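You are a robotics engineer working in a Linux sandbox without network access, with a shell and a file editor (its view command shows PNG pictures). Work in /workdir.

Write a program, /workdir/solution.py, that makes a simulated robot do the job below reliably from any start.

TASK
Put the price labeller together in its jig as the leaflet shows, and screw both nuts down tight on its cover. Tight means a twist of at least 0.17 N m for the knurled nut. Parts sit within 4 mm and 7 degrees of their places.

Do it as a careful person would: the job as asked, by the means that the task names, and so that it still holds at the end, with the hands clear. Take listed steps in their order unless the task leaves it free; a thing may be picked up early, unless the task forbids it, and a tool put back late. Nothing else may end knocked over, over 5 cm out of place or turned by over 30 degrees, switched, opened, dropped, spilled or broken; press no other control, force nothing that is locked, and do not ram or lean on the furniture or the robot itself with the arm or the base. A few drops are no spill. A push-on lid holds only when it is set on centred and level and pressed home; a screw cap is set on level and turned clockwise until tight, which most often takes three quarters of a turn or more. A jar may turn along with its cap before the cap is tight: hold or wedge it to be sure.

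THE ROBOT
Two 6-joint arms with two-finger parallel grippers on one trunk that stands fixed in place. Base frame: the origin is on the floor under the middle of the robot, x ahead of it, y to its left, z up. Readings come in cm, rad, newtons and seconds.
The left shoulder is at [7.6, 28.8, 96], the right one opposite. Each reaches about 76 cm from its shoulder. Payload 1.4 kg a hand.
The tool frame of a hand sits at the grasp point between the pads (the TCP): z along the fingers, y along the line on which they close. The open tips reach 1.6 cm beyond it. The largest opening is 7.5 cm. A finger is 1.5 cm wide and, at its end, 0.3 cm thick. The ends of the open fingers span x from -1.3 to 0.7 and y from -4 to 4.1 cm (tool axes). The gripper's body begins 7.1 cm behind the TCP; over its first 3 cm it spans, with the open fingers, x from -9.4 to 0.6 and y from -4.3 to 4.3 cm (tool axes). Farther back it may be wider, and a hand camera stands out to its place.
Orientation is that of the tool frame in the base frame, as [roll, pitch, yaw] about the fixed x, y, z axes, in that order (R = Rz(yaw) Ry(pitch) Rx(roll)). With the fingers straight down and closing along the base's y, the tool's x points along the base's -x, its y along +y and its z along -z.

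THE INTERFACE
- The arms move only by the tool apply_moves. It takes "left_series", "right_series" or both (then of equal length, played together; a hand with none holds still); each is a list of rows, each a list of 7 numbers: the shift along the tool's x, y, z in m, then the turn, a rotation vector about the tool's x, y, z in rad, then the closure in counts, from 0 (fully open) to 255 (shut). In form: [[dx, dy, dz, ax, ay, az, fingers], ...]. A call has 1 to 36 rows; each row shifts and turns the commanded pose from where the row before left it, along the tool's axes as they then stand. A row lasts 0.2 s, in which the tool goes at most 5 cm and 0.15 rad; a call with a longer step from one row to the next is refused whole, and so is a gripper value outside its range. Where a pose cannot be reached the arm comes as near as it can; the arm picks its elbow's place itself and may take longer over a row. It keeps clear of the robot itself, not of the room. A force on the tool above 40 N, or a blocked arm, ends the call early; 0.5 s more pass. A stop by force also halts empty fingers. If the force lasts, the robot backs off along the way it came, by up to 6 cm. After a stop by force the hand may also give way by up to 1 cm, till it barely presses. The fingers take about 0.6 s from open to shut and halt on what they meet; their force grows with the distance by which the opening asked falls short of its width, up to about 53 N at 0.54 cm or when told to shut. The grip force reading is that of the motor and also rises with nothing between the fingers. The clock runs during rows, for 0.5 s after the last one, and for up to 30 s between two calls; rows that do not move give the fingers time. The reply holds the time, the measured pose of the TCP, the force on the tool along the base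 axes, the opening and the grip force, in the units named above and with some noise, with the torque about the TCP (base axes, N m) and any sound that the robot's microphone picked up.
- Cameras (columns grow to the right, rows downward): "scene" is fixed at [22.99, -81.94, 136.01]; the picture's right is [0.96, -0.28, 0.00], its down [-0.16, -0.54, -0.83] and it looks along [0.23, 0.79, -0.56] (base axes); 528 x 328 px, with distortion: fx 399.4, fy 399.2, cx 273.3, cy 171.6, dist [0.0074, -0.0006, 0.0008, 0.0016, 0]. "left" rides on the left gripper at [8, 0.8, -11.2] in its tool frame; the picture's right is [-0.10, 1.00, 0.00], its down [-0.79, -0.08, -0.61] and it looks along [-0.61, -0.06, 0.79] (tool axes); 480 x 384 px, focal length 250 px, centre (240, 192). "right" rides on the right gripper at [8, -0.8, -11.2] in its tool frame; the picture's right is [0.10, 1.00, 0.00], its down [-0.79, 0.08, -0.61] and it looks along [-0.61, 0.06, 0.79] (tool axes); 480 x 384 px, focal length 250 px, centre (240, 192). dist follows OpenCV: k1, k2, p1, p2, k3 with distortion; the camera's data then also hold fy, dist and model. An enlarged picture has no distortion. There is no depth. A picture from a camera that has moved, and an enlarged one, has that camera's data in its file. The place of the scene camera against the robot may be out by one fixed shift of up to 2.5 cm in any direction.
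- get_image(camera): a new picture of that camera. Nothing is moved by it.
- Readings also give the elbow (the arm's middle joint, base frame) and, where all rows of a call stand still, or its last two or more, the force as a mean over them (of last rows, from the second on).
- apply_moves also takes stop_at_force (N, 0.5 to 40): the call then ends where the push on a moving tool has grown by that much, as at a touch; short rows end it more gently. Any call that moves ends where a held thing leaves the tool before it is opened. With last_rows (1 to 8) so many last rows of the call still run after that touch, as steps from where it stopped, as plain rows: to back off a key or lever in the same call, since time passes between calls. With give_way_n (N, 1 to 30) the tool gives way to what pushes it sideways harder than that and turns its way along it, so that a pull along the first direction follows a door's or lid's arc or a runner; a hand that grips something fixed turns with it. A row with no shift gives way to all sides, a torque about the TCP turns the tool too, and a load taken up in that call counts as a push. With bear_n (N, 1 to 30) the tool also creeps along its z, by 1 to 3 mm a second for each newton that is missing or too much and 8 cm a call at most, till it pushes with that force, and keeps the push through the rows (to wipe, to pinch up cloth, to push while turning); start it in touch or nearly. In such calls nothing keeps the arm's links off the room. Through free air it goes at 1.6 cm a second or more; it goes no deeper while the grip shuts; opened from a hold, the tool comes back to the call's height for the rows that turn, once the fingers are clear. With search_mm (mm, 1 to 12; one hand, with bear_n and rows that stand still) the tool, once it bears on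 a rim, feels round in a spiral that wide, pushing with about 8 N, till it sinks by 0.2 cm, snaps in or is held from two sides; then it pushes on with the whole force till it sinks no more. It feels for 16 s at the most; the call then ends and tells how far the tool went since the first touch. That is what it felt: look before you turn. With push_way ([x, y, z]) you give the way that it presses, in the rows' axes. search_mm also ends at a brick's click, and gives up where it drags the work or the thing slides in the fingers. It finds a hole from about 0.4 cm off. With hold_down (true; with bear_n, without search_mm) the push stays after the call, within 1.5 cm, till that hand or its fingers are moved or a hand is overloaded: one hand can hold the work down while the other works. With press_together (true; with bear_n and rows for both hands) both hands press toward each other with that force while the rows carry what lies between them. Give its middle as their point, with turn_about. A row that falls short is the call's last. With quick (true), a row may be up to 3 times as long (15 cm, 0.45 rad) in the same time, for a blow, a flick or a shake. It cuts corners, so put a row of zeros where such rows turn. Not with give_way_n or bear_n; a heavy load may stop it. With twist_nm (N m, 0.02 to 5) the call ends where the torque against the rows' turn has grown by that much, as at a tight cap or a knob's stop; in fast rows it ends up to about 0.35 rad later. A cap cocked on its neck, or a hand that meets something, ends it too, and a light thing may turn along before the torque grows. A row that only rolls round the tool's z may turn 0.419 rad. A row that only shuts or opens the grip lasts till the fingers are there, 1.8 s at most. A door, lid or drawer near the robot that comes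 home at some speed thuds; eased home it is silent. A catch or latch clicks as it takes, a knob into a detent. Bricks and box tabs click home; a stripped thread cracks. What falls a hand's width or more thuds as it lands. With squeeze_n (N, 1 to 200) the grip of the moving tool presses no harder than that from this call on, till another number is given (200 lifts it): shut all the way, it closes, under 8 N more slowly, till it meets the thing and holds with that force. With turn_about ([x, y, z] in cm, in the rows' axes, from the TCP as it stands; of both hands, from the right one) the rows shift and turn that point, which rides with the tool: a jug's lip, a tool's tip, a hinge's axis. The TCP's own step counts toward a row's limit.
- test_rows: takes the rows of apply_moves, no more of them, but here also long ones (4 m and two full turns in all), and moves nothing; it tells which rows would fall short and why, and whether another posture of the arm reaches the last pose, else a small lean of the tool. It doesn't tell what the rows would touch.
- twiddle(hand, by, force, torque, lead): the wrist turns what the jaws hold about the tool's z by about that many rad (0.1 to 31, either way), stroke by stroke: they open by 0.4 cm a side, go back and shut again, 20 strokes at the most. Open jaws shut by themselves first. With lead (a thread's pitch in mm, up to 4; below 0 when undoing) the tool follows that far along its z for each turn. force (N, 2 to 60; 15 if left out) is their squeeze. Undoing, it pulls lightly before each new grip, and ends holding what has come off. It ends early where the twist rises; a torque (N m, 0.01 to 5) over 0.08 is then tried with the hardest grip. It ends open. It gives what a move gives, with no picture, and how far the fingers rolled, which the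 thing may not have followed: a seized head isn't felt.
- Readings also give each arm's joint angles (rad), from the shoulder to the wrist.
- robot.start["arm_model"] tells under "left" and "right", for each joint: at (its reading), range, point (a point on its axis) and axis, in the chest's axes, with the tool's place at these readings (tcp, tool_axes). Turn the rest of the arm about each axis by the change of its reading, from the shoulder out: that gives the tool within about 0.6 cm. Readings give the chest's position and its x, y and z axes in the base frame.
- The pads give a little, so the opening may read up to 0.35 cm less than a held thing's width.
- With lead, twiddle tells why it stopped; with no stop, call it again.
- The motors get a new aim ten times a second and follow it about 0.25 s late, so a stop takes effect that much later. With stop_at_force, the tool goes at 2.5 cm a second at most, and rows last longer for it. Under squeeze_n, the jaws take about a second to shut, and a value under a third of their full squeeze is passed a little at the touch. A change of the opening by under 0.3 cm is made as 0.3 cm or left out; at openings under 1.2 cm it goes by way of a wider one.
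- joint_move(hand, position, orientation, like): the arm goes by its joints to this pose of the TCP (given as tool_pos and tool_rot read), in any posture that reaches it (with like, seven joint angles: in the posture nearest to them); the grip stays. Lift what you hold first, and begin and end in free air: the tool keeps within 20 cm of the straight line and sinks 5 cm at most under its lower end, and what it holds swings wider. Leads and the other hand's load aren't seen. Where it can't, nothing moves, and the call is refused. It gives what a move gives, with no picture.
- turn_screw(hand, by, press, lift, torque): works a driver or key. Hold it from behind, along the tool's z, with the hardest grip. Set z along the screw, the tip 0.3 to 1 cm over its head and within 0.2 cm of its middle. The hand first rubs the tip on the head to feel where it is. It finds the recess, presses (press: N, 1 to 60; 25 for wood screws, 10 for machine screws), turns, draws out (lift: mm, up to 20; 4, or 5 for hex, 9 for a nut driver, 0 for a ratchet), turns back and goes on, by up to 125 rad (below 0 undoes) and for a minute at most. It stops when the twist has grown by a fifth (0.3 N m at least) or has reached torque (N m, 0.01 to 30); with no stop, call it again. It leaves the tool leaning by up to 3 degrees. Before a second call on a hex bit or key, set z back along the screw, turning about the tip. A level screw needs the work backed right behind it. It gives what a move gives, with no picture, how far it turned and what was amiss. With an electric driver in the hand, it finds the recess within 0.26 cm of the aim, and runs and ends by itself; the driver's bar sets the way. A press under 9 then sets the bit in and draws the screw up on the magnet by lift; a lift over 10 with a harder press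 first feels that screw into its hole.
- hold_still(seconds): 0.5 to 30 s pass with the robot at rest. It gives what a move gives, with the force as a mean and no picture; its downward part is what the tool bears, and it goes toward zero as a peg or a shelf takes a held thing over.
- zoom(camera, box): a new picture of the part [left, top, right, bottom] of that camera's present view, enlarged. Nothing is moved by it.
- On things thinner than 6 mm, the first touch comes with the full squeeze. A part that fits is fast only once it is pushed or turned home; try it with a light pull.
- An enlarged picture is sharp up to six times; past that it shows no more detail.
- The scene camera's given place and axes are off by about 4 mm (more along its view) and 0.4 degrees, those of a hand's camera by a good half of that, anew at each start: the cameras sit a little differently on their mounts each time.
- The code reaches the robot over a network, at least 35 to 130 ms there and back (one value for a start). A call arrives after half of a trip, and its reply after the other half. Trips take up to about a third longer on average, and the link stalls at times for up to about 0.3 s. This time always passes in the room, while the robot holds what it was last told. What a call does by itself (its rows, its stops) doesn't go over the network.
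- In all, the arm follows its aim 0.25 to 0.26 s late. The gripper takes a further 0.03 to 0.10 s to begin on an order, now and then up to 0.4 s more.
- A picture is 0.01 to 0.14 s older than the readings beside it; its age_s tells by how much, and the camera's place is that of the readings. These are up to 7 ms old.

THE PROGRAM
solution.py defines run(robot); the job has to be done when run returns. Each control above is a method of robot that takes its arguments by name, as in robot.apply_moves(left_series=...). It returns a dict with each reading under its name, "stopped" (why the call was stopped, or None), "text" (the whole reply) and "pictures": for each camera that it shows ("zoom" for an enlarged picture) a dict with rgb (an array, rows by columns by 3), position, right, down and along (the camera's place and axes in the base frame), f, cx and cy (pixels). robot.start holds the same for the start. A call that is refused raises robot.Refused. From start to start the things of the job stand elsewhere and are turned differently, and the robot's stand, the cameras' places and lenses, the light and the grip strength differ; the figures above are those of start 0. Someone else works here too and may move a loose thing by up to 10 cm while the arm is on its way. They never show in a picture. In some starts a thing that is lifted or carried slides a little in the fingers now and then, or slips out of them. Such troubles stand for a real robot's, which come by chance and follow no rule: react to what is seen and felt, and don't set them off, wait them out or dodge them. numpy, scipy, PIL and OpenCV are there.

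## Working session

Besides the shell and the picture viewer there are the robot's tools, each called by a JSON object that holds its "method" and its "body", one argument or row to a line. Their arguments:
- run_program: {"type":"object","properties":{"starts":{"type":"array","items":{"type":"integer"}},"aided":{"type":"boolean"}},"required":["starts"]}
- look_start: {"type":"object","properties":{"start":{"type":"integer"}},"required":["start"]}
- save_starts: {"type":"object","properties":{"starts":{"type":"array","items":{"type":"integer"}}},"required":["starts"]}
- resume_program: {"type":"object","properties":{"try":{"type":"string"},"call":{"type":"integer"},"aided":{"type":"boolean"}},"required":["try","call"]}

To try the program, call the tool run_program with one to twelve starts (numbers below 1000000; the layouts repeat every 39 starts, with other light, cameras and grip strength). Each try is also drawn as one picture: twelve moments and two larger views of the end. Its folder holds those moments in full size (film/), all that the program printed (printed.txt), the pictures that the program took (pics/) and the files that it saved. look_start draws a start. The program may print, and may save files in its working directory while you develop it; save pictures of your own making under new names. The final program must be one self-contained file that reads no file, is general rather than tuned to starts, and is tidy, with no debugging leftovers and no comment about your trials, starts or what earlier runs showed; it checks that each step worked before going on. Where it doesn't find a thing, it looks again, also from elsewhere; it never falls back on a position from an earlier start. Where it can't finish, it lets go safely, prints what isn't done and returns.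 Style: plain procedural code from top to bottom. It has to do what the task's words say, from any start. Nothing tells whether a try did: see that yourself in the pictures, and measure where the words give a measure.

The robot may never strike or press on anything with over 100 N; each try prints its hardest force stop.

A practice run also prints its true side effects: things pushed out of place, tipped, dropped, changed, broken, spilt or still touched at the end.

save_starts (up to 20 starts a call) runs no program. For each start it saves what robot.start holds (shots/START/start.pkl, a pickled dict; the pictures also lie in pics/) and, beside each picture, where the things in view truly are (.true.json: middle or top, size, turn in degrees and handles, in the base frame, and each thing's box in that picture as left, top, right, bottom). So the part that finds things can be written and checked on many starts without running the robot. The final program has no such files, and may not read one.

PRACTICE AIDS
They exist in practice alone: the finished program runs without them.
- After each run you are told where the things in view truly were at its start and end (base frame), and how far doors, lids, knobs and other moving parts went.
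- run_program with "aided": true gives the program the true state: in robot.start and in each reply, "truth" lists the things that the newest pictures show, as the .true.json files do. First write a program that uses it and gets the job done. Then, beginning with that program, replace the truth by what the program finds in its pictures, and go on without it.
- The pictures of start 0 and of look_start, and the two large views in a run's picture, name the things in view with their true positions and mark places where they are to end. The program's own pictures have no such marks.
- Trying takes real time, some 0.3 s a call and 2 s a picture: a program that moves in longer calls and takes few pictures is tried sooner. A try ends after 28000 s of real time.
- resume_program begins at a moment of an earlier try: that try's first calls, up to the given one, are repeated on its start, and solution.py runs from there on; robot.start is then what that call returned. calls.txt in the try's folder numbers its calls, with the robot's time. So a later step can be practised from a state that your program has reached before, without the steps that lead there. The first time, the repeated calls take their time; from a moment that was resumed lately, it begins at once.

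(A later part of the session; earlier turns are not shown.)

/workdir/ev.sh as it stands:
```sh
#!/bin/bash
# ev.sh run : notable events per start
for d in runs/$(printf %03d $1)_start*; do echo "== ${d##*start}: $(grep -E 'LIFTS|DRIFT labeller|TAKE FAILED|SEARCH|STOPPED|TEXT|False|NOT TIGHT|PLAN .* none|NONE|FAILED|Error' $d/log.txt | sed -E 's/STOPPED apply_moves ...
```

{"method": "run_program", "body": {
  "starts": [39,44,52,50,55,45,48,56],
  "aided": true
}}

```text
start 39: the program ran to its end; ended at 1702 s after 827 calls; force stops 0; side effects: none; picture: runs/035_start39/film.png
truly, at the start (base frame, cm): label roll middle [69.9, 25.2, 75.6], turned -19.0 degrees; feed wheel middle [35.4, 15.9, 75.0], turned -136.0 degrees; ink roller middle [35.4, 27.7, 75.0], turned 15.0 degrees; print head middle [55.0, 25.5, 75.9], turned -90.0 degrees; return spring middle [36.5, 4.5, 74.6], turned 179.0 degrees; squeeze lever middle [41.7, -6.1, 75.0], turned -68.0 degrees; labeller cover middle [53.5, -38.6, 76.1], turned 1.0 degrees; knurled nut middle [34.8, -4.0, 74.6], turned -125.0 degrees; knurled nut middle [66.2, -11.6, 74.6], turned -49.0 degrees; labeller parts board middle [53.5, 21.0, 75.2], turned -90.0 degrees; labeller case middle [56.2, -8.9, 77.3], turned -90.0 degrees; labeller jig middle [56.0, -9.0, 75.2], turned -90.0 degrees; cover board middle [53.4, -35.3, 74.8], turned -89.0 degrees
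truly, at the end (base frame, cm): label roll middle [57.5, -7.4, 76.8], turned -38.0 degrees; print head middle [57.3, -1.4, 76.8], turned -90.0 degrees; return spring middle [57.5, -14.6, 77.3], turned -90.0 degrees; squeeze lever middle [52.3, -13.9, 76.7], turned -90.0 degrees; labeller cover middle [56.0, -9.0, 78.4], turned -90.0 degrees; knurled nut middle [59.6, 1.5, 79.0], turned -113.0 degrees; knurled nut middle [57.5, -19.3, 79.0], turned -52.0 degrees; cover board middle [53.4, -35.3, 74.8], turned -89.0 degrees; bleach ticket middle [58.6, 52.2, 77.1], turned -90.0 degrees; labeller parts board middle [53.5, 21.0, 75.2], turned -90.0 degrees
truly, parts that move: yellow display tray left inner wall turns from 90 (shut) to 0 (open) degrees: 0 at the start, 0 to 0 on the way, 0 at the end; yellow display tray left outer wall turns from 90 (shut) to 0 (open) degrees: 0 at the start, 0 to 0 on the way, 0 at the end; yellow display tray left back ear turns from 90 (shut) to 0 (open) degrees: 0 at the start, 0 to 0 on the way, 0 at the end; yellow display tray left wall top turns from 90 (shut) to 0 (open) degrees: 0 at the start, 0 to 0 on the way, 0 at the end; yellow display tray left front ear turns from 90 (shut) to 0 (open) degrees: 0 at the start, 0 to 0 on the way, 0 at the end
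The labeller is put together and both nuts are tight.
VERDICT head 1 roller 1 wheel 1 lever 2 spring 1 roll 1 cover 2 nut 0 nut 0 827

start 44: the program ran to its end; ended at 1956 s after 935 calls; force stops 0; side effects: none; picture: runs/035_start44/film.png
truly, at the start (base frame, cm): label roll middle [44.3, 21.8, 75.9], turned 147.0 degrees; feed wheel middle [35.7, 21.0, 75.0], turned -112.0 degrees; ink roller middle [37.0, 4.1, 75.0], turned 152.0 degrees; print head middle [51.8, 16.2, 75.9], turned 173.0 degrees; return spring middle [63.2, 10.4, 75.2], turned 86.0 degrees; squeeze lever middle [43.8, 32.6, 74.7], turned -6.0 degrees; labeller cover middle [53.5, -42.3, 76.1], turned 0.0 degrees; knurled nut middle [39.6, -21.9, 74.6], turned 177.0 degrees; knurled nut middle [67.6, -26.0, 74.6], turned -100.0 degrees; labeller jig middle [56.0, -9.0, 75.2], turned -90.0 degrees; labeller case middle [56.2, -8.9, 77.3], turned -90.0 degrees; bleach ticket middle [58.6, 52.2, 77.1], turned -90.0 degrees; labeller parts board middle [53.5, 21.0, 75.2], turned -90.0 degrees; bathroom cleaner ticket middle [58.6, 61.8, 77.1], turned -90.0 degrees; cover board middle [53.5, -39.0, 74.8], turned -90.0 degrees; toilet cleaner ticket middle [63.4, 52.2, 77.1], turned -90.0 degrees
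truly, at the end (base frame, cm): label roll middle [57.6, -7.3, 76.8], turned 128.0 degrees; ink roller middle [53.3, 0.3, 76.7], turned 172.0 degrees; print head middle [57.3, -1.3, 76.8], turned -90.0 degrees; return spring middle [57.6, -14.5, 77.3], turned 91.0 degrees; squeeze lever middle [52.4, -13.9, 76.7], turned -90.0 degrees; labeller cover middle [56.2, -9.1, 78.4], turned -90.0 degrees; knurled nut middle [59.5, 1.6, 79.0], turned -165.0 degrees; knurled nut middle [57.6, -19.3, 79.0], turned -100.0 degrees; cover board middle [53.5, -39.0, 74.8], turned -90.0 degrees; bleach ticket middle [58.6, 52.2, 77.1], turned -90.0 degrees; labeller parts board middle [53.5, 21.0, 75.2], turned -90.0 degrees; bathroom cleaner ticket middle [58.6, 61.8, 77.1], turned -90.0 degrees
truly, parts that move: yellow display tray left inner wall turns from 90 (shut) to 0 (open) degrees: 0 at the start, 0 to 0 on the way, 0 at the end; yellow display tray left wall top turns from 90 (shut) to 0 (open) degrees: 0 at the start, 0 to 0 on the way, 0 at the end; yellow display tray left front ear turns from 90 (shut) to 0 (open) degrees: 0 at the start, 0 to 0 on the way, 0 at the end; yellow display tray left outer wall turns from 90 (shut) to 0 (open) degrees: 0 at the start, 0 to 0 on the way, 0 at the end
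The labeller is put together and both nuts are tight.
VERDICT head 1 roller 1 wheel 1 lever 1 spring 1 roll 1 cover 1 nut 0 nut 0 935

start 52: the program ran to its end; ended at 1813 s after 904 calls; force stops 0; side effects: none; picture: runs/035_start52/film.png
truly, at the start (base frame, cm): label roll middle [43.0, 37.0, 75.7], turned 115.0 degrees; feed wheel middle [66.5, 4.3, 75.0], turned -138.0 degrees; ink roller middle [34.6, 36.4, 75.0], turned 132.0 degrees; print head middle [55.0, 30.5, 75.9], turned -90.0 degrees; return spring middle [42.2, 14.4, 75.0], turned 84.0 degrees; squeeze lever middle [64.4, 24.2, 75.8], turned -41.0 degrees; labeller cover middle [51.7, -35.8, 76.1], turned 136.0 degrees; knurled nut middle [44.0, -14.9, 74.6], turned 161.0 degrees; knurled nut middle [42.2, 1.8, 74.6], turned 99.0 degrees; labeller parts board middle [53.5, 26.0, 75.2], turned -90.0 degrees; labeller jig middle [56.0, -4.0, 75.2], turned -90.0 degrees; labeller case middle [56.2, -3.9, 77.3], turned -90.0 degrees; cover board middle [50.8, -33.8, 74.8], turned -84.0 degrees
truly, at the end (base frame, cm): feed wheel middle [53.5, 1.2, 76.7], turned -123.0 degrees; print head middle [57.5, 3.6, 76.8], turned -90.0 degrees; return spring middle [57.6, -9.7, 77.3], turned 90.0 degrees; squeeze lever middle [52.5, -8.9, 76.7], turned -90.0 degrees; labeller cover middle [56.3, -4.0, 78.4], turned -90.0 degrees; knurled nut middle [57.6, -14.3, 79.0], turned 158.0 degrees; knurled nut middle [59.7, 6.5, 79.0], turned 102.0 degrees; cover board middle [50.8, -33.8, 74.8], turned -84.0 degrees; labeller parts board middle [53.5, 26.0, 75.2], turned -90.0 degrees; bleach ticket middle [58.6, 57.2, 77.1], turned -90.0 degrees
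truly, parts that move: yellow display tray left inner wall turns from 90 (shut) to 0 (open) degrees: 0 at the start, 0 to 0 on the way, 0 at the end; yellow display tray left wall top turns from 90 (shut) to 0 (open) degrees: 0 at the start, 0 to 0 on the way, 0 at the end; yellow display tray left front ear turns from 90 (shut) to 0 (open) degrees: 0 at the start, 0 to 0 on the way, 0 at the end; yellow display tray left outer wall turns from 90 (shut) to 0 (open) degrees: 0 at the start, 0 to 0 on the way, 0 at the end
The labeller is put together and both nuts are tight.
VERDICT head 1 roller 1 wheel 1 lever 1 spring 2 roll 1 cover 0 nut 0 nut 0 904

start 50: the program ran to its end; ended at 1786 s after 815 calls; force stops 0; side effects: none; picture: runs/035_start50/film.png
truly, at the start (base frame, cm): label roll middle [67.6, 34.8, 75.1], turned 98.0 degrees; feed wheel middle [51.4, 21.3, 75.8], turned 95.0 degrees; ink roller middle [31.4, 17.6, 75.0], turned -59.0 degrees; print head middle [44.3, 32.9, 75.9], turned 19.0 degrees; return spring middle [60.2, 25.9, 74.6], turned -74.0 degrees; squeeze lever middle [25.7, 37.0, 75.0], turned -101.0 degrees; labeller cover middle [43.4, -32.3, 76.1], turned 0.0 degrees; knurled nut middle [44.6, -23.3, 75.4], turned -84.0 degrees; knurled nut middle [35.9, -16.5, 74.6], turned -23.0 degrees; labeller parts board middle [43.5, 31.0, 75.2], turned -90.0 degrees; labeller case middle [46.2, 1.1, 77.3], turned -90.0 degrees; labeller jig middle [46.0, 1.0, 75.2], turned -90.0 degrees; cover board middle [43.5, -29.0, 74.8], turned -90.0 degrees
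truly, at the end (base frame, cm): label roll middle [47.6, 2.7, 76.8], turned 60.0 degrees; feed wheel middle [43.4, 6.3, 76.7], turned 88.0 degrees; return spring middle [47.6, -4.5, 77.3], turned -89.0 degrees; squeeze lever middle [42.4, -3.8, 76.7], turned -90.0 degrees; labeller cover middle [46.1, 1.0, 78.4], turned -90.0 degrees; knurled nut middle [47.6, -9.2, 79.0], turned -73.0 degrees; knurled nut middle [49.5, 11.7, 79.0], turned -23.0 degrees; labeller parts board middle [43.5, 31.0, 75.2], turned -90.0 degrees; cover board middle [43.5, -29.0, 74.8], turned -90.0 degrees; bleach ticket middle [48.6, 62.2, 77.1], turned -90.0 degrees; toilet cleaner ticket middle [53.4, 62.2, 77.1], turned -90.0 degrees; cistern block box middle [56.0, -48.5, 78.1], turned -86.0 degrees; small toilet cleaner bottle middle [61.6, 55.1, 82.9], turned 78.0 degrees; ticket board middle [51.0, 67.0, 75.0], turned -90.0 degrees; bathroom cleaner ticket middle [48.6, 71.8, 77.1], turned -90.0 degrees; yellow display tray left front ear middle [51.1, -63.9, 74.1], turned to 0.0 degrees (shut 90.0, open 0.0)
truly, parts that move: yellow display tray left front ear turns from 90 (shut) to 0 (open) degrees: 0 at the start, 0 to 0 on the way, 0 at the end; yellow display tray left inner wall turns from 90 (shut) to 0 (open) degrees: 0 at the start, 0 to 0 on the way, 0 at the end; yellow display tray left wall top turns from 90 (shut) to 0 (open) degrees: 0 at the start, 0 to 0 on the way, 0 at the end; yellow display tray left outer wall turns from 90 (shut) to 0 (open) degrees: 0 at the start, 0 to 0 on the way, 0 at the end; yellow display tray left back ear turns from 90 (shut) to 0 (open) degrees: 0 at the start, 0 to 0 on the way, 0 at the end
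The labeller is put together and both nuts are tight.
VERDICT head 1 roller 1 wheel 1 lever 1 spring 1 roll 1 cover 1 nut 0 nut 0 815

start 55: the program ran to its end; ended at 1848 s after 835 calls; force stops 0; side effects: none; picture: runs/035_start55/film.png
truly, at the start (base frame, cm): label roll middle [70.6, 39.6, 75.1], turned 115.0 degrees; feed wheel middle [23.4, 7.3, 75.0], turned 137.0 degrees; ink roller middle [38.0, 35.9, 75.8], turned -130.0 degrees; print head middle [47.3, 31.6, 75.9], turned 95.0 degrees; return spring middle [59.8, 26.0, 74.6], turned -103.0 degrees; squeeze lever middle [24.3, 33.7, 75.0], turned 103.0 degrees; labeller cover middle [41.9, -32.5, 76.1], turned 6.0 degrees; knurled nut middle [40.3, -22.4, 75.4], turned -107.0 degrees; knurled nut middle [30.2, -3.5, 74.6], turned -80.0 degrees; labeller jig middle [46.0, 1.0, 75.2], turned -90.0 degrees; labeller case middle [46.2, 1.1, 77.3], turned -90.0 degrees; labeller parts board middle [43.5, 31.0, 75.2], turned -90.0 degrees; cover board middle [41.6, -29.2, 74.8], turned -84.0 degrees
truly, at the end (base frame, cm): label roll middle [47.6, 2.8, 76.8], turned 75.0 degrees; print head middle [47.3, 8.8, 76.8], turned -90.0 degrees; return spring middle [47.6, -4.3, 77.3], turned -90.0 degrees; squeeze lever middle [42.5, -3.7, 76.7], turned -89.0 degrees; labeller cover middle [46.2, 1.2, 78.4], turned -90.0 degrees; knurled nut middle [47.6, -9.1, 79.0], turned -89.0 degrees; knurled nut middle [49.5, 11.7, 79.0], turned -58.0 degrees; cover board middle [41.6, -29.2, 74.8], turned -84.0 degrees; labeller parts board middle [43.5, 31.0, 75.2], turned -90.0 degrees; cistern block box middle [56.0, -48.5, 78.1], turned -86.0 degrees; toilet cleaner ticket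 middle [53.4, 62.2, 77.1], turned -90.0 degrees; yellow display tray left front ear middle [51.1, -63.9, 74.1], turned to 0.0 degrees (shut 90.0, open 0.0); small toilet cleaner bottle middle [61.6, 55.1, 82.9], turned 78.0 degrees; ticket board middle [51.0, 67.0, 75.0], turned -90.0 degrees; small floor cleaner bottle middle [61.6, 64.0, 82.9], turned -100.0 degrees; cistern block box middle [65.0, -48.0, 78.1], turned -96.0 degrees
truly, parts that move: yellow display tray left front ear turns from 90 (shut) to 0 (open) degrees: 0 at the start, 0 to 0 on the way, 0 at the end; yellow display tray left inner wall turns from 90 (shut) to 0 (open) degrees: 0 at the start, 0 to 0 on the way, 0 at the end; yellow display tray left back ear turns from 90 (shut) to 0 (open) degrees: 0 at the start, 0 to 0 on the way, 0 at the end; yellow display tray left wall top turns from 90 (shut) to 0 (open) degrees: 0 at the start, 0 to 0 on the way, 0 at the end
The labeller is put together and both nuts are tight.
VERDICT head 1 roller 1 wheel 1 lever 0 spring 2 roll 1 cover 1 nut 0 nut 0 835

start 45: the program ran to its end; ended at 1728 s after 822 calls; force stops 0; side effects: none; picture: runs/035_start45/film.png
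truly, at the start (base frame, cm): label roll middle [55.1, 18.7, 75.6], turned 27.0 degrees; feed wheel middle [25.3, 3.7, 75.0], turned -134.0 degrees; ink roller middle [52.3, -13.0, 75.0], turned 75.0 degrees; print head middle [41.8, 19.6, 75.9], turned 32.0 degrees; return spring middle [56.5, 30.4, 74.6], turned 64.0 degrees; squeeze lever middle [28.5, 31.5, 75.7], turned -85.0 degrees; labeller cover middle [37.9, -41.6, 76.1], turned 4.0 degrees; knurled nut middle [51.0, -29.1, 75.4], turned 86.0 degrees; knurled nut middle [28.1, -19.5, 74.6], turned 174.0 degrees; labeller jig middle [41.0, -9.0, 75.2], turned -90.0 degrees; labeller case middle [41.2, -8.9, 77.3], turned -90.0 degrees; cover board middle [37.8, -38.3, 74.8], turned -86.0 degrees; labeller parts board middle [38.5, 21.0, 75.2], turned -90.0 degrees; labeller leaflet middle [67.2, -8.2, 87.3], turned -90.0 degrees
truly, at the end (base frame, cm): label roll middle [42.6, -7.3, 76.8], turned -2.0 degrees; ink roller middle [38.4, 0.3, 76.7], turned 95.0 degrees; print head middle [42.4, -1.3, 76.8], turned -90.0 degrees; return spring middle [42.5, -14.6, 77.3], turned -90.0 degrees; squeeze lever middle [37.4, -13.7, 76.7], turned -89.0 degrees; labeller cover middle [41.2, -8.9, 78.4], turned -91.0 degrees; knurled nut middle [42.5, -19.2, 79.0], turned 93.0 degrees; knurled nut middle [44.6, 1.6, 79.0], turned 158.0 degrees; cover board middle [37.8, -38.3, 74.8], turned -86.0 degrees; bleach ticket middle [43.6, 52.2, 77.1], turned -90.0 degrees; toilet cleaner ticket middle [48.4, 52.2, 77.1], turned -90.0 degrees; ticket board middle [46.0, 57.0, 75.0], turned -90.0 degrees; labeller parts board middle [38.5, 21.0, 75.2], turned -90.0 degrees; small toilet cleaner bottle middle [56.6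, 45.1, 82.9], turned 78.0 degrees; floor cleaner ticket middle [48.4, 61.8, 77.1], turned -90.0 degrees; cistern block box middle [51.0, -58.5, 78.1], turned -86.0 degrees
truly, parts that move: yellow display tray left inner wall turns from 90 (shut) to 0 (open) degrees: 0 at the start, 0 to 0 on the way, 0 at the end; yellow display tray left wall top turns from 90 (shut) to 0 (open) degrees: 0 at the start, 0 to 0 on the way, 0 at the end; yellow display tray left outer wall turns from 90 (shut) to 0 (open) degrees: 0 at the start, 0 to 0 on the way, 0 at the end
The labeller is put together and both nuts are tight.
VERDICT head 1 roller 1 wheel 1 lever 1 spring 2 roll 1 cover 0 nut 0 nut 0 822

start 48: the program ran to its end; ended at 1675 s after 829 calls; force stops 0; side effects: none; picture: runs/035_start48/film.png
truly, at the start (base frame, cm): label roll middle [56.7, 16.7, 75.9], turned -81.0 degrees; feed wheel middle [44.1, 2.5, 75.0], turned -150.0 degrees; ink roller middle [34.5, 8.8, 75.0], turned -148.0 degrees; print head middle [55.3, 25.6, 75.9], turned 105.0 degrees; return spring middle [42.5, 16.5, 75.4], turned -174.0 degrees; squeeze lever middle [42.1, 34.2, 75.8], turned 10.0 degrees; labeller cover middle [50.6, -35.2, 76.1], turned -6.0 degrees; knurled nut middle [37.7, -8.5, 74.6], turned 140.0 degrees; knurled nut middle [52.6, -22.5, 75.4], turned -115.0 degrees; cover board middle [51.0, -31.9, 74.8], turned -96.0 degrees; labeller jig middle [56.0, -4.0, 75.2], turned -90.0 degrees; labeller parts board middle [53.5, 26.0, 75.2], turned -90.0 degrees; labeller case middle [56.2, -3.9, 77.3], turned -90.0 degrees
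truly, at the end (base frame, cm): label roll middle [57.6, -2.3, 76.8], turned -102.0 degrees; feed wheel middle [53.4, 1.2, 76.7], turned -128.0 degrees; print head middle [57.4, 3.6, 76.8], turned -90.0 degrees; return spring middle [57.6, -9.6, 77.3], turned -90.0 degrees; squeeze lever middle [52.4, -8.9, 76.7], turned -89.0 degrees; labeller cover middle [56.2, -4.1, 78.4], turned -89.0 degrees; knurled nut middle [59.6, 6.5, 79.0], turned 147.0 degrees; knurled nut middle [57.6, -14.3, 79.0], turned -136.0 degrees; cover board middle [51.0, -31.9, 74.8], turned -96.0 degrees; labeller parts board middle [53.5, 26.0, 75.2], turned -90.0 degrees
truly, parts that move: yellow display tray left inner wall turns from 90 (shut) to 0 (open) degrees: 0 at the start, 0 to 0 on the way, 0 at the end; yellow display tray left front ear turns from 90 (shut) to 0 (open) degrees: 0 at the start, 0 to 0 on the way, 0 at the end; yellow display tray left outer wall turns from 90 (shut) to 0 (open) degrees: 0 at the start, 0 to 0 on the way, 0 at the end; yellow display tray left back ear turns from 90 (shut) to 0 (open) degrees: 0 at the start, 0 to 0 on the way, 0 at the end; yellow display tray left wall top turns from 90 (shut) to 0 (open) degrees: 0 at the start, 0 to 0 on the way, 0 at the end
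The labeller is put together and both nuts are tight.
VERDICT head 1 roller 1 wheel 1 lever 1 spring 1 roll 1 cover 1 nut 0 nut 0 829

start 56: the program ran to its end; ended at 1815 s after 872 calls; force stops 0; side effects: none; picture: runs/035_start56/film.png
truly, at the start (base frame, cm): label roll middle [52.5, 34.6, 75.9], turned -54.0 degrees; feed wheel middle [68.3, 28.8, 75.0], turned -166.0 degrees; ink roller middle [52.0, 21.7, 75.8], turned -154.0 degrees; print head middle [42.7, 21.5, 75.9], turned 24.0 degrees; return spring middle [25.8, 34.1, 74.6], turned -84.0 degrees; squeeze lever middle [34.2, 38.0, 75.0], turned 12.0 degrees; labeller cover middle [42.9, -37.1, 76.1], turned 1.0 degrees; knurled nut middle [30.3, -12.3, 74.6], turned -145.0 degrees; knurled nut middle [55.9, -27.4, 75.4], turned 178.0 degrees; labeller jig middle [46.0, -4.0, 75.2], turned -90.0 degrees; labeller case middle [46.2, -3.9, 77.3], turned -90.0 degrees; bleach ticket middle [48.6, 57.2, 77.1], turned -90.0 degrees; cover board middle [42.9, -33.8, 74.8], turned -89.0 degrees; toilet cleaner ticket middle [53.4, 57.2, 77.1], turned -90.0 degrees; bathroom cleaner ticket middle [48.6, 66.8, 77.1], turned -90.0 degrees; labeller parts board middle [43.4, 25.7, 75.2], turned -91.0 degrees
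truly, at the end (base frame, cm): feed wheel middle [43.4, 1.3, 76.7], turned -164.0 degrees; ink roller middle [43.3, 5.3, 76.7], turned -172.0 degrees; print head middle [47.4, 3.7, 76.8], turned -90.0 degrees; squeeze lever middle [42.4, -8.7, 76.7], turned -90.0 degrees; labeller cover middle [46.1, -3.9, 78.4], turned -89.0 degrees; knurled nut middle [49.5, 6.7, 79.0], turned -109.0 degrees; knurled nut middle [47.6, -14.1, 79.0], turned -130.0 degrees; cover board middle [42.9, -33.8, 74.8], turned -89.0 degrees; bleach ticket middle [48.6, 57.2, 77.1], turned -90.0 degrees; labeller parts board middle [43.4, 25.7, 75.2], turned -91.0 degrees; cistern block box middle [56.0, -53.5, 78.1], turned -86.0 degrees; toilet cleaner ticket middle [53.4, 57.2, 77.1], turned -90.0 degrees; bathroom cleaner ticket middle [48.6, 66.8, 77.1], turned -90.0 degrees; ticket board middle [51.0, 62.0, 75.0], turned -90.0 degrees; small toilet cleaner bottle middle [61.6, 50.1, 82.9], turned 78.0 degrees; floor cleaner ticket middle [53.4, 66.8, 77.1], turned -90.0 degrees
truly, parts that move: yellow display tray left inner wall turns from 90 (shut) to 0 (open) degrees: 0 at the start, 0 to 0 on the way, 0 at the end; yellow display tray left back ear turns from 90 (shut) to 0 (open) degrees: 0 at the start, 0 to 0 on the way, 0 at the end; yellow display tray left wall top turns from 90 (shut) to 0 (open) degrees: 0 at the start, 0 to 0 on the way, 0 at the end; yellow display tray left outer wall turns from 90 (shut) to 0 (open) degrees: 0 at the start, 0 to 0 on the way, 0 at the end; yellow display tray left front ear turns from 90 (shut) to 0 (open) degrees: 0 at the start, 0 to 0 on the way, 0 at the end
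The labeller is put together and both nuts are tight.
VERDICT head 1 roller 1 wheel 1 lever 1 spring 1 roll 1 cover 1 nut 0 nut 0 872
```

```bash
cd /workdir; ./ev.sh 35 20; grep -h "twist" runs/035_start{39,44}/log.txt | cut -c1-170
```

```text
== 39: [654] sight nut 0.00 NONE;[656] sight nut 0.02 NONE;[658] sight nut 0.00 NONE;[658] TAKE FAILED nut;[658] pick nut False;[669] SEARCH nut True;
== 44: [404] SEARCH spring True;
== 45: 
== 48: [623] DRIFT labeller cover [ 56.4 -4.1 78.4 -90. ];
== 50: [657] STOP the held thing left th;[657] pick nut False;[672] SEARCH nut True;
== 52: [449] insert False;
== 55: 
== 56: [646] STOP the held thing left th;[664] SEARCH nut True;
[497]    twist 1.80 (2.0,5.0,3.0,1.0,3.0,3.0) (0.8,-0.9,0.6) w3.61
[549]    twist 1.80 (4.0,5.0,7.0,-1.0,2.0,3.0) (0.8,0.6,-0.4) w2.20
[558]    twist 1.80 (3.0,5.0,3.0,7.0,5.0,3.0) (1.0,1.5,-1.0) w2.24
[567]    twist 1.80 (-1.0,2.0,3.0,2.0,2.0,2.0) (1.7,0.5,-0.5) w2.28
[576]    twist 1.80 (2.0,0.0,0.0,0.0,2.0,2.0) (1.1,0.7,-1.0) w2.28
[585]    twist 1.80 (1.0,-3.0,1.0,2.0,-1.0,-2.0) (0.8,0.5,-0.8) w2.24
[594]    twist 1.80 (0.0,3.0,-1.0,-1.0,4.0,2.0) (1.6,0.2,0.2) w2.20
[603]    twist 1.80 (3.0,1.0,1.0,4.0,0.0,6.0) (1.0,1.0,-0.6) w2.20
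[612]    twist 1.80 (6.0,5.0,4.0,2.0,7.0,1.0) (0.9,0.7,-0.8) w2.20
[621]    twist 1.80 (0.0,1.0,4.0,4.0,3.0,4.0) (1.0,1.0,-0.5) w2.24
[630]    twist 1.80 (-3.0,4.0,2.0,5.0,5.0,11.0) (1.0,0.0,-0.2) w2.28
[636]    twist 0.61 (5.0,33.0,37.0) (1.0,1.4,-0.8) w2.17
[720]    twist 2.40 (2.0,4.0,0.0,5.0,1.0,2.0,0.0,5.0,1.0) (1.4,-1.1,2.4) w3.61
[783]    twist 2.40 (-1.0,6.0,1.0,-2.0,2.0,1.0,1.0,2.0,-1.0) (1.1,-1.8,-0.6) w2.17
[795]    twist 2.40 (0.0,4.0,-1.0,3.0,3.0,3.0,7.0,6.0,4.0) (1.2,-2.1,-0.5) w2.20
[806]    twist 1.94 (-3.0,5.0,3.0,1.0,6.0,22.0,28.0,38.0) (0.4,-1.5,-2.1) w2.24
[602]    twist 2.00 (3.0,1.0,4.0,1.0,-2.0,1.0,-1.0) (-0.9,-1.0,0.4) w3.60
[647]    twist 2.00 (4.0,6.0,5.0,4.0,4.0,2.0,3.0) (0.8,-0.6,-1.9) w2.27
[657]    twist 2.00 (7.0,5.0,4.0,4.0,2.0,6.0,5.0) (1.4,-1.0,-0.2) w2.23
[667]    twist 2.00 (9.0,7.0,6.0,8.0,12.0,5.0,4.0) (0.7,-0.7,-0.8) w2.17
[677]    twist 2.00 (4.0,3.0,-1.0,3.0,3.0,1.0,0.0) (0.9,-0.6,-1.9) w2.20
[687]    twist 2.00 (2.0,-1.0,3.0,2.0,4.0,-1.0,5.0) (1.3,-1.0,-1.2) w2.25
[697]    twist 2.00 (2.0,3.0,4.0,4.0,1.0,3.0,-1.0) (0.5,-1.5,0.1) w2.27
[707]    twist 2.00 (1.0,4.0,6.0,1.0,9.0,6.0,4.0) (0.9,-0.8,-1.2) w2.27
[717]    twist 2.00 (5.0,7.0,4.0,3.0,3.0,6.0,5.0) (1.5,-1.2,-0.9) w2.23
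[727]    twist 2.00 (3.0,1.0,5.0,6.0,1.0,7.0,5.0) (0.8,-1.5,-1.2) w2.17
[737]    twist 2.00 (-1.0,8.0,-2.0,-1.0,-1.0,10.0,25.0) (2.0,-1.5,-1.3) w2.17
[746]    twist 0.36 (10.0,23.0,30.0,30.0,32.0,35.0) (3.2,-0.5,-0.2) w2.17
[810]    twist 2.40 (4.0,2.0,0.0,-1.0,1.0,-1.0,2.0,5.0,-1.0) (0.2,1.0,1.5) w3.60
[865]    twist 2.40 (6.0,6.0,2.0,9.0,5.0,3.0,4.0,4.0,3.0) (-0.7,1.9,0.1) w2.23
[877]    twist 2.40 (4.0,5.0,-1.0,3.0,2.0,3.0,2.0,4.0,6.0) (-0.9,2.0,-0.4) w2.27
[889]    twist 2.40 (3.0,1.0,5.0,4.0,2.0,3.0,5.0,1.0,2.0) (-0.2,1.1,0.7) w2.27
[901]    twist 2.40 (-2.0,5.0,1.0,-1.0,6.0,2.0,4.0,2.0,2.0) (-0.8,1.5,-0.5) w2.23
[914]    twist 2.02 (3.0,1.0,2.0,5.0,6.0,15.0,19.0,24.0,33.0,32.0) (-1.3,1.0,0.1) w2.17
```

```bash
cd /workdir; sed -n 80,210p src/a_geometry.py; cat src/b_shapes.py
```

```text
def wrapped(angle, period=2 * np.pi):
    return (angle + period / 2) % period - period / 2


# ---------------------------------------------------------------- shapes as edges and convex solids

def new_shape():
    return {"points": np.zeros((0, 3)), "tangents": np.zeros((0, 3)), "barrels": [], "solids": [], "paint": {},
            "rough": 0.03}


def add_line(shape, start, end, step=0.3, margin=0.1):
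    start, end = np.array(start, float), np.array(end, float)
    length = np.linalg.norm(end - start)
    margin = min(margin, 0.3 * length)
    along = np.linspace(margin, length - margin, max(2, int(length / step)))
    tangent = (end - start) / length
    shape["points"] = np.vstack([shape["points"], start + along[:, None] * tangent])
    shape["tangents"] = np.vstack([shape["tangents"], np.tile(tangent, (len(along), 1))])


def add_loop(shape, corners, z, step=0.3, margin=0.1):
    for start, end in zip(corners, np.roll(corners, -1, axis=0)):
        add_line(shape, (*start, z), (*end, z), step, margin)


def add_ring(shape, x, y, radius, z, count=24):
    angle = np.arange(count) * 2 * np.pi / count
    spokes = np.c_[np.cos(angle), np.sin(angle), 0 * angle]
    shape["points"] = np.vstack([shape["points"], (x, y, z) + radius * spokes])
    shape["tangents"] = np.vstack([shape["tangents"], np.cross(UP, spokes)])


def prism(corners, low, high):
    """Planes (outward normal, offset) of an upright convex prism."""
    corners = np.array(corners, float)
    sides = np.roll(corners, -1, axis=0) - corners
    normals = unit(np.c_[sides[:, 1], -sides[:, 0]])
    normals *= np.sign(np.sum(normals * (corners - corners.mean(0)), 1))[:, None]
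    walls = np.c_[normals, np.zeros(len(corners)), -np.sum(normals * corners, 1)]
    return np.vstack([walls, (0, 0, 1, -high), (0, 0, -1, low)])


def rectangle(x0, x1, y0, y1):
    return np.array([(x0, y0), (x1, y0), (x1, y1), (x0, y1)], float)


def disc(x, y, radius, count=12):
    angle = np.arange(count) * 2 * np.pi / count
    return np.c_[x + radius * np.cos(angle), y + radius * np.sin(angle)]


def add_block(shape, corners, low, high, step=0.3):
    add_loop(shape, corners, high, step)
    add_loop(shape, corners, low, step)
    shape["solids"].append(prism(corners, low, high))


def add_post(shape, x, y, radius, low, high, chamfer=(0.0, 0.0), count=24):
    """An upright cylinder whose top may be chamfered by (inward, downward)."""
    shoulder = high - chamfer[1]
    add_ring(shape, x, y, radius, low, count)
    add_ring(shape, x, y, radius, shoulder, count)
    shape["barrels"].append((x, y, radius, low, shoulder))
    shape["solids"].append(prism(disc(x, y, radius), low, shoulder))
    if chamfer[1]:
        add_ring(shape, x, y, radius - chamfer[0], high, count)
        shape["solids"].append(prism(disc(x, y, radius - 0.7 * chamfer[0]), shoulder - 0.1, high))


def add_paint(shape, colour, places, z):
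    shape["paint"][colour] = np.vstack([shape["paint"].get(colour, np.zeros((0, 3))), [(*at, z) for at in places]])


def hull(points):
    return np.unique(ConvexHull(np.array(points, float)).equations.round(6), axis=0)


def inset(corners, distance):
    """An anticlockwise outline moved inward."""
    sides = unit(np.roll(corners, -1, axis=0) - corners)
    after = np.c_[-sides[:, 1], sides[:, 0]]
    before = np.roll(after, 1, axis=0)
    return corners + distance * (after + before) / (1 + np.sum(after * before, 1))[:, None]


def placed(solids, pose):
    back = inverse(pose)
    return [planes @ back for planes in solids]


def joined(shape, other, pose):
    """One shape of two; the other one stands upright at this pose in the first."""
    barrels = [(*carry(pose, (x, y, 0))[:2], radius, low + pose[2, 3], high + pose[2, 3])
               for x, y, radius, low, high in other["barrels"]]
    return dict(shape, points=np.vstack([shape["points"], carry(pose, other["points"])]),
                tangents=np.vstack([shape["tangents"], other["tangents"] @ pose[:3, :3].T]),
                solids=shape["solids"] + placed(other["solids"], pose), barrels=shape["barrels"] + barrels)


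def hidden(points, eye, solids, grow=-0.02):
    """Which points the solids hide from the eye."""
    rays = eye - points
    length = np.linalg.norm(rays, axis=1)
    rays = rays / length[:, None]
    covered = np.zeros(len(points), bool)
    for planes in solids:
        height = points @ planes[:, :3].T + planes[:, 3] - grow
        rate = rays @ planes[:, :3].T
        crossing = -height / np.where(np.abs(rate) < 1e-9, 1e-9, rate)
        entry = np.where(rate < -1e-9, crossing, 0).max(1)
        leave = np.minimum(np.where(rate >= -1e-9, crossing, np.inf).min(1), length)
        covered |= leave > entry + 0.01
    return covered


def clearances(points, solids):
    """How far each point stays from the solids, at least; below zero inside them."""
    planes = np.vstack(solids)
    firsts = np.cumsum([0] + [len(solid) for solid in solids[:-1]])
    return np.maximum.reduceat(planes[:, :3] @ points.T + planes[:, 3:], firsts, axis=0).min(0)


def clearance(points, solids):
    return clearances(points, solids).min() if len(points) and len(solids) else np.inf


# ---------------------------------------------------------------- the labeller (frame: middle of the jig, on the table)

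OUTLINE = np.array([(-4.795, -1.496), (-0.596, -2.133), (-0.586, -11.31), (1.629, -11.92), (3.758, -11.314),
                    (3.751, -2.106), (5.238, -0.506), (5.238, 10.717), (3.835, 12.021), (-2.985, 12.021),
                    (-4.795, 10.515)])
HALVES = [0, 1, 5, 6, 7, 8, 9, 10], [1, 2, 3, 4, 5]
FLOOR, RIM, COIL_PITCH = 1.64, 3.0, 0.293
NUT_DOWN, THREAD_START, LEAD = 4.35, 5.0, 0.1
LEVER_PIN, WHEEL_PIN, ROLLER_PIN, HUB = (-3.171, 0.299), (-2.575, 5.297), (-2.581, 9.295), (1.618, 1.701)
STUDS = ((3.62, 10.6), (1.6, -10.2))
POCKET, CRADLE = (1.41, 7.69), (1.594, -5.495)
JIG_PEGS = ((-5.32, 1.494), (-5.323, 7.496), (-1.118, -5.498), (1.636, -12.46), (0.419, 12.541), (5.755, 1.506),
            (5.75, 7.493), (4.275, -7.488))


def jig_shape():
    shape = new_shape()
    for corners, z, step, margin in ((rectangle(-6.911, 6.915, -13.919, 13.912), 1.178, 0.7, 0.5),
                                     (rectangle(-5.556, -2.178, -10.008, -6.508), 1.587, 0.5, 0.1)):
        add_loop(shape, corners, z, step, margin)
        shape["solids"].append(prism(corners, 0, z))
    for peg in JIG_PEGS:
        add_post(shape, *peg, 0.496, 1.18, 2.309, (0.129, 0.265), 10)
    return shape


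def case_shape():
    shape = jig_shape()
    shape["solids"] += [prism(inset(OUTLINE[half], 0.1), 1.2, FLOOR) for half in HALVES]
    inner = inset(OUTLINE, 0.343)
    for k in range(len(OUTLINE)):
        a, b, c, d = OUTLINE[k - 1], OUTLINE[k], inner[k - 1], inner[k]
        if k == 1:
            a, c = a + 0.58 * (b - a), c + 0.58 * (d - c)
        for start, end, z in ((a, b, RIM), (c, d, RIM), (a, b, 1.257), (c, d, FLOOR)):
            add_line(shape, (*start, z), (*end, z), 0.35, 0.4)
        shape["solids"].append(prism([a, b, d, c], 1.2, RIM))
    for pin, radius, chamfer in ((LEVER_PIN, 0.29, 0.103), (WHEEL_PIN, 0.271, 0.095), (ROLLER_PIN, 0.19, 0.062)):
        add_post(shape, *pin, radius, FLOOR, 3.8, (chamfer, 0.178), 10)
    add_post(shape, *HUB, 1.234, FLOOR, 3.615, (0.137, 0.244))
    for stud in STUDS:
        add_post(shape, *stud, 0.567, FLOOR, 4.0, count=14)
        add_post(shape, *stud, 0.293, 4.0, 5.2, (0.085, 0.094), 10)
    outer = rectangle(-2.186, 2.186, -1.595, 1.595) + POCKET
    lip = inset(outer, 0.232)
    for k in range(4):
        shape["solids"].append(prism([outer[k - 1], outer[k], lip[k], lip[k - 1]], FLOOR, 2.28))
    for corners, z in ((outer, 2.28), (lip, 2.28), (outer, 1.67), (inset(outer, 0.37), 1.67)):
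        add_loop(shape, corners, z, 0.35, 0.3)
    add_cradle(shape, CRADLE, FLOOR, 3.38)
    return shape


def add_cradle(shape, middle, low, high):
    for end in (-1, 1):
        for side in (-1, 1):
            add_block(shape, rectangle(0.68, 0.98, 1.18, 1.83) * (side, end) + middle, low, high - 0.1)
        shape["solids"].append(prism(rectangle(-0.68, 0.68, 1.18, 1.83) * (1, end) + middle, low, high - 0.78))
        add_block(shape, rectangle(-0.625, 0.625, 2.13, 2.43) * (1, end) + middle, low, high)


# ---------------------------------------------------------------- the parts (frames: as they sit in the case, z from below)

def ring_shape(radius, height, hole, colour, rough=0.03):
    shape = dict(new_shape(), rough=rough)
    add_post(shape, 0, 0, radius, 0, height, count=48)
    for z in (0, height):
        add_ring(shape, 0, 0, hole, z, 20)
    for z in (0.4 * height, height - 0.1):
        add_paint(shape, colour, disc(0, 0, 0.4 * hole + 0.6 * radius, 8), z)
    return shape


def roll_shape():
    shape = ring_shape(2.793, 2.18, 1.486, "pale")
    add_ring(shape, 0, 0, 1.3, 2.18, 20)
    add_paint(shape, "brown", disc(0, 0, 1.36), 2.18)
    return shape


def head_shape():
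    shape = new_shape()
    add_block(shape, rectangle(-1.77, 1.77, -1.175, 1.175), 0.03, 1.57, 0.2)
    shape["barrels"] += [(x, y, 0.1, 0.1, 1.47) for x, y in rectangle(-1.67, 1.67, -1.075, 1.075)]
    add_post(shape, 0.882, 0, 0.658, 1.57, 2.165)
    add_loop(shape, rectangle(-1.38, -0.451, -1.046, 1.046), 1.57, 0.2)
    add_paint(shape, "dark", [(x, y) for x in (-1.5, -0.5, 0.5, 1.5) for y in (-0.95, 0.95)], 0.3)
    add_paint(shape, "dark", [(-0.15, -0.9), (-0.15, 0.9), (1.5, -0.95), (1.5, 0.95)], 1.5)
    add_paint(shape, "pale", disc(0.882, 0, 0.3, 6), 2.165)
    return shape


def lever_shape():
    shape = new_shape()
    add_post(shape, 0, 0, 0.898, 0, 1.96, count=30)
    for z in (0, 1.96):
        add_ring(shape, 0, 0, 0.35, z, 16)
    back = np.array([(0.496, -0.8), (0.221, -5.0), (-0.482, -11.03)])
    front = np.array([(-0.58, -0.8), (-0.879, -4.96), (-1.6, -10.75)])
    for z in (0.02, 1.94):
        add_line(shape, (*back[2], z), (*front[2], z), 0.1, 0.35)
    shape["barrels"] += [(*corner, 0.12, 0.1, 1.86) for corner in np.linspace(back[2], front[2], 10)[[1, -2]] + (0.02, 0.12)]
    for k in (0, 1):
        for side in (back, front):
            for z in (0.02, 1.94):
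                add_line(shape, (*side[k], z), (*side[k + 1], z), 0.3, 0.15 + 0.2 * k)
        shape["solids"].append(prism([back[k], back[k + 1], front[k + 1], front[k]], 0.02, 1.94))
        add_paint(shape, "grey", np.linspace(back[k] + front[k], back[k + 1] + front[k + 1], 7)[:-1] / 2, 1.0)
    return shape


def spring_shape():
    shape = dict(new_shape(), rod=(0.56, 1.93, 0.6), rough=0.12)
    for y in (-2, -1, 0, 1, 2):
        around = disc(0, 0.6, 0.6, 8)
        shape["points"] = np.vstack([shape["points"], np.insert(around, 1, y, axis=1)])
    shape["solids"].append(hull((shape["points"] - 0.6 * UP) * 0.85 + 0.6 * UP))
    add_paint(shape, "coil", [(x, y) for x in (-0.25, 0.25) for y in np.linspace(-1.6, 1.6, 7)], 0.6)
    add_paint(shape, "plain", [(x, y) for x in (-0.95, 0.95) for y in (-1.6, -0.5, 0.5, 1.6)] + [(0, -2.5), (0, 2.5)], 0.6)
    return shape


def cover_shape():
    shape = new_shape()
    for z in (0.09, 1.245):
        add_loop(shape, inset(OUTLINE, -0.016), z, 0.4, 0.45)
    shape["solids"] += [prism(OUTLINE[half], 0, 1.245) for half in HALVES]
    add_post(shape, 1.62, 1.69, 2.504, 1.245, 2.5, (0.2, 0.21), 36)
    for stud in STUDS:
        add_ring(shape, *stud, 0.4, 1.245, 14)
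    add_paint(shape, "orange", inset(OUTLINE, 0.8), 1.245)
    return shape


# ---------------------------------------------------------------- what else stands on the table, and the hand

def board_shape(pegs):
    shape = new_shape()
    add_block(shape, rectangle(-15, 15, -10, 10), 0, 0.78, 1.0)
    for x, y, radius in pegs:
        add_post(shape, x, y, radius, 0.8, 1.7, count=8)
    return shape


def parts_board_shape():
    shape = board_shape([(-11.3, 5.4, 0.25), (2.8, -5, 0.2), (10.2, -5, 0.25), (9.8, 4.5, 1.2)])
    add_cradle(shape, (-5.2, -0.3), 0.8, 2.4)
    return shape


def leaflet_shape():
    shape = new_shape()
    face = np.array([(0, -21, 0), (0, 21, 0), (14, 21, 26.5), (14, -21, 26.5)])
    for start, end in zip(face, np.roll(face, -1, axis=0)):
        add_line(shape, start, end, 1.2)
    shape["solids"].append(hull(np.vstack([face, face * (0, 1, 0) + (19.3, 0, 0)])))
    return shape


def box_shape(x0, x1, y0, y1, low, high):
    shape = new_shape()
    add_block(shape, rectangle(x0, x1, y0, y1), low, high, 2.0)
    return shape


def finger_corners(side, opening):
    """Corners of a finger's cross-sections, from its tip backward."""
    return [[(x, side * (opening / 2 + y), z) for x in (far, 0.7) for y in (0, thick)]
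            for z, far, thick in ((1.6, -0.45, 0.24), (-1.2, -3.7, 0.66), (-3.8, -7.6, 1.75), (-6.5, -9.6, 2.9))]


@functools.lru_cache(maxsize=None)
def hand_shape(opening):
    shape = new_shape()
    for side in (-1, 1):
        sections = np.array(finger_corners(side, opening))
        for near, far, step in zip(sections, sections[1:], (0.3, 1, 1.5)):
            shape["solids"].append(hull(np.vstack([near, far])))
            for start, end in zip(near, far):
                add_line(shape, start, end, step, 0)
        add_line(shape, sections[0, 0], sections[0, 2], 0.25, 0)
    bodies = ([(x, y, z) for x in (-9.6, 0.8) for y in (-4.4, 4.4) for z in (-6.5, -10)],
              [(x, y, z) for x, y in disc(-4.4, 0, 3.6, 8) for z in (-10, -20)],
              [(x, y, z) for x, z in ((8.7, -10.65), (10.3, -12), (9, -13.8), (7.1, -12.3)) for y in (-2.3, 2.3)])
    shape["points"] = np.vstack([shape["points"], *bodies])
    shape["solids"] += [hull(body) for body in bodies]
    return shape


def fingertips_shape(opening):
    """The edges of the fingers that the hand's own camera sees."""
    shape = new_shape()
    for side in (-1, 1):
        tip, inner, outer = ([(0.7, side * (opening / 2 + y), z) for y, z in line] for line in (
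            ((0.03, 1.56), (0.2, 1.58)), ((0, 1.35), (0, -1.2)), ((0.24, 1.35), (0.65, -1.15), (1.38, -2.95))))
        for start, end, step in ((*tip, 0.02), (*inner, 0.2), (*outer[:2], 0.12), (*outer[1:], 0.12)):
            add_line(shape, start, end, step, 0.02)
    return shape


CASE, LEAFLET = case_shape(), leaflet_shape()
BOARDS = parts_board_shape(), board_shape([(-5, 6.3, 0.25), (5, 6.3, 0.25)])
SHAPES = {"print head": head_shape(), "ink roller": ring_shape(0.748, 2.0, 0.304, "purple"),
          "feed wheel": ring_shape(1.279, 1.98, 0.401, "blue", 0.06), "lever": lever_shape(), "spring": spring_shape(),
          "label roll": roll_shape(), "cover": cover_shape(), "nut": ring_shape(1.175, 1.193, 0.389, "yellow", 0.06)}
ROUND = ("ink roller", "feed wheel", "label roll", "nut")
```

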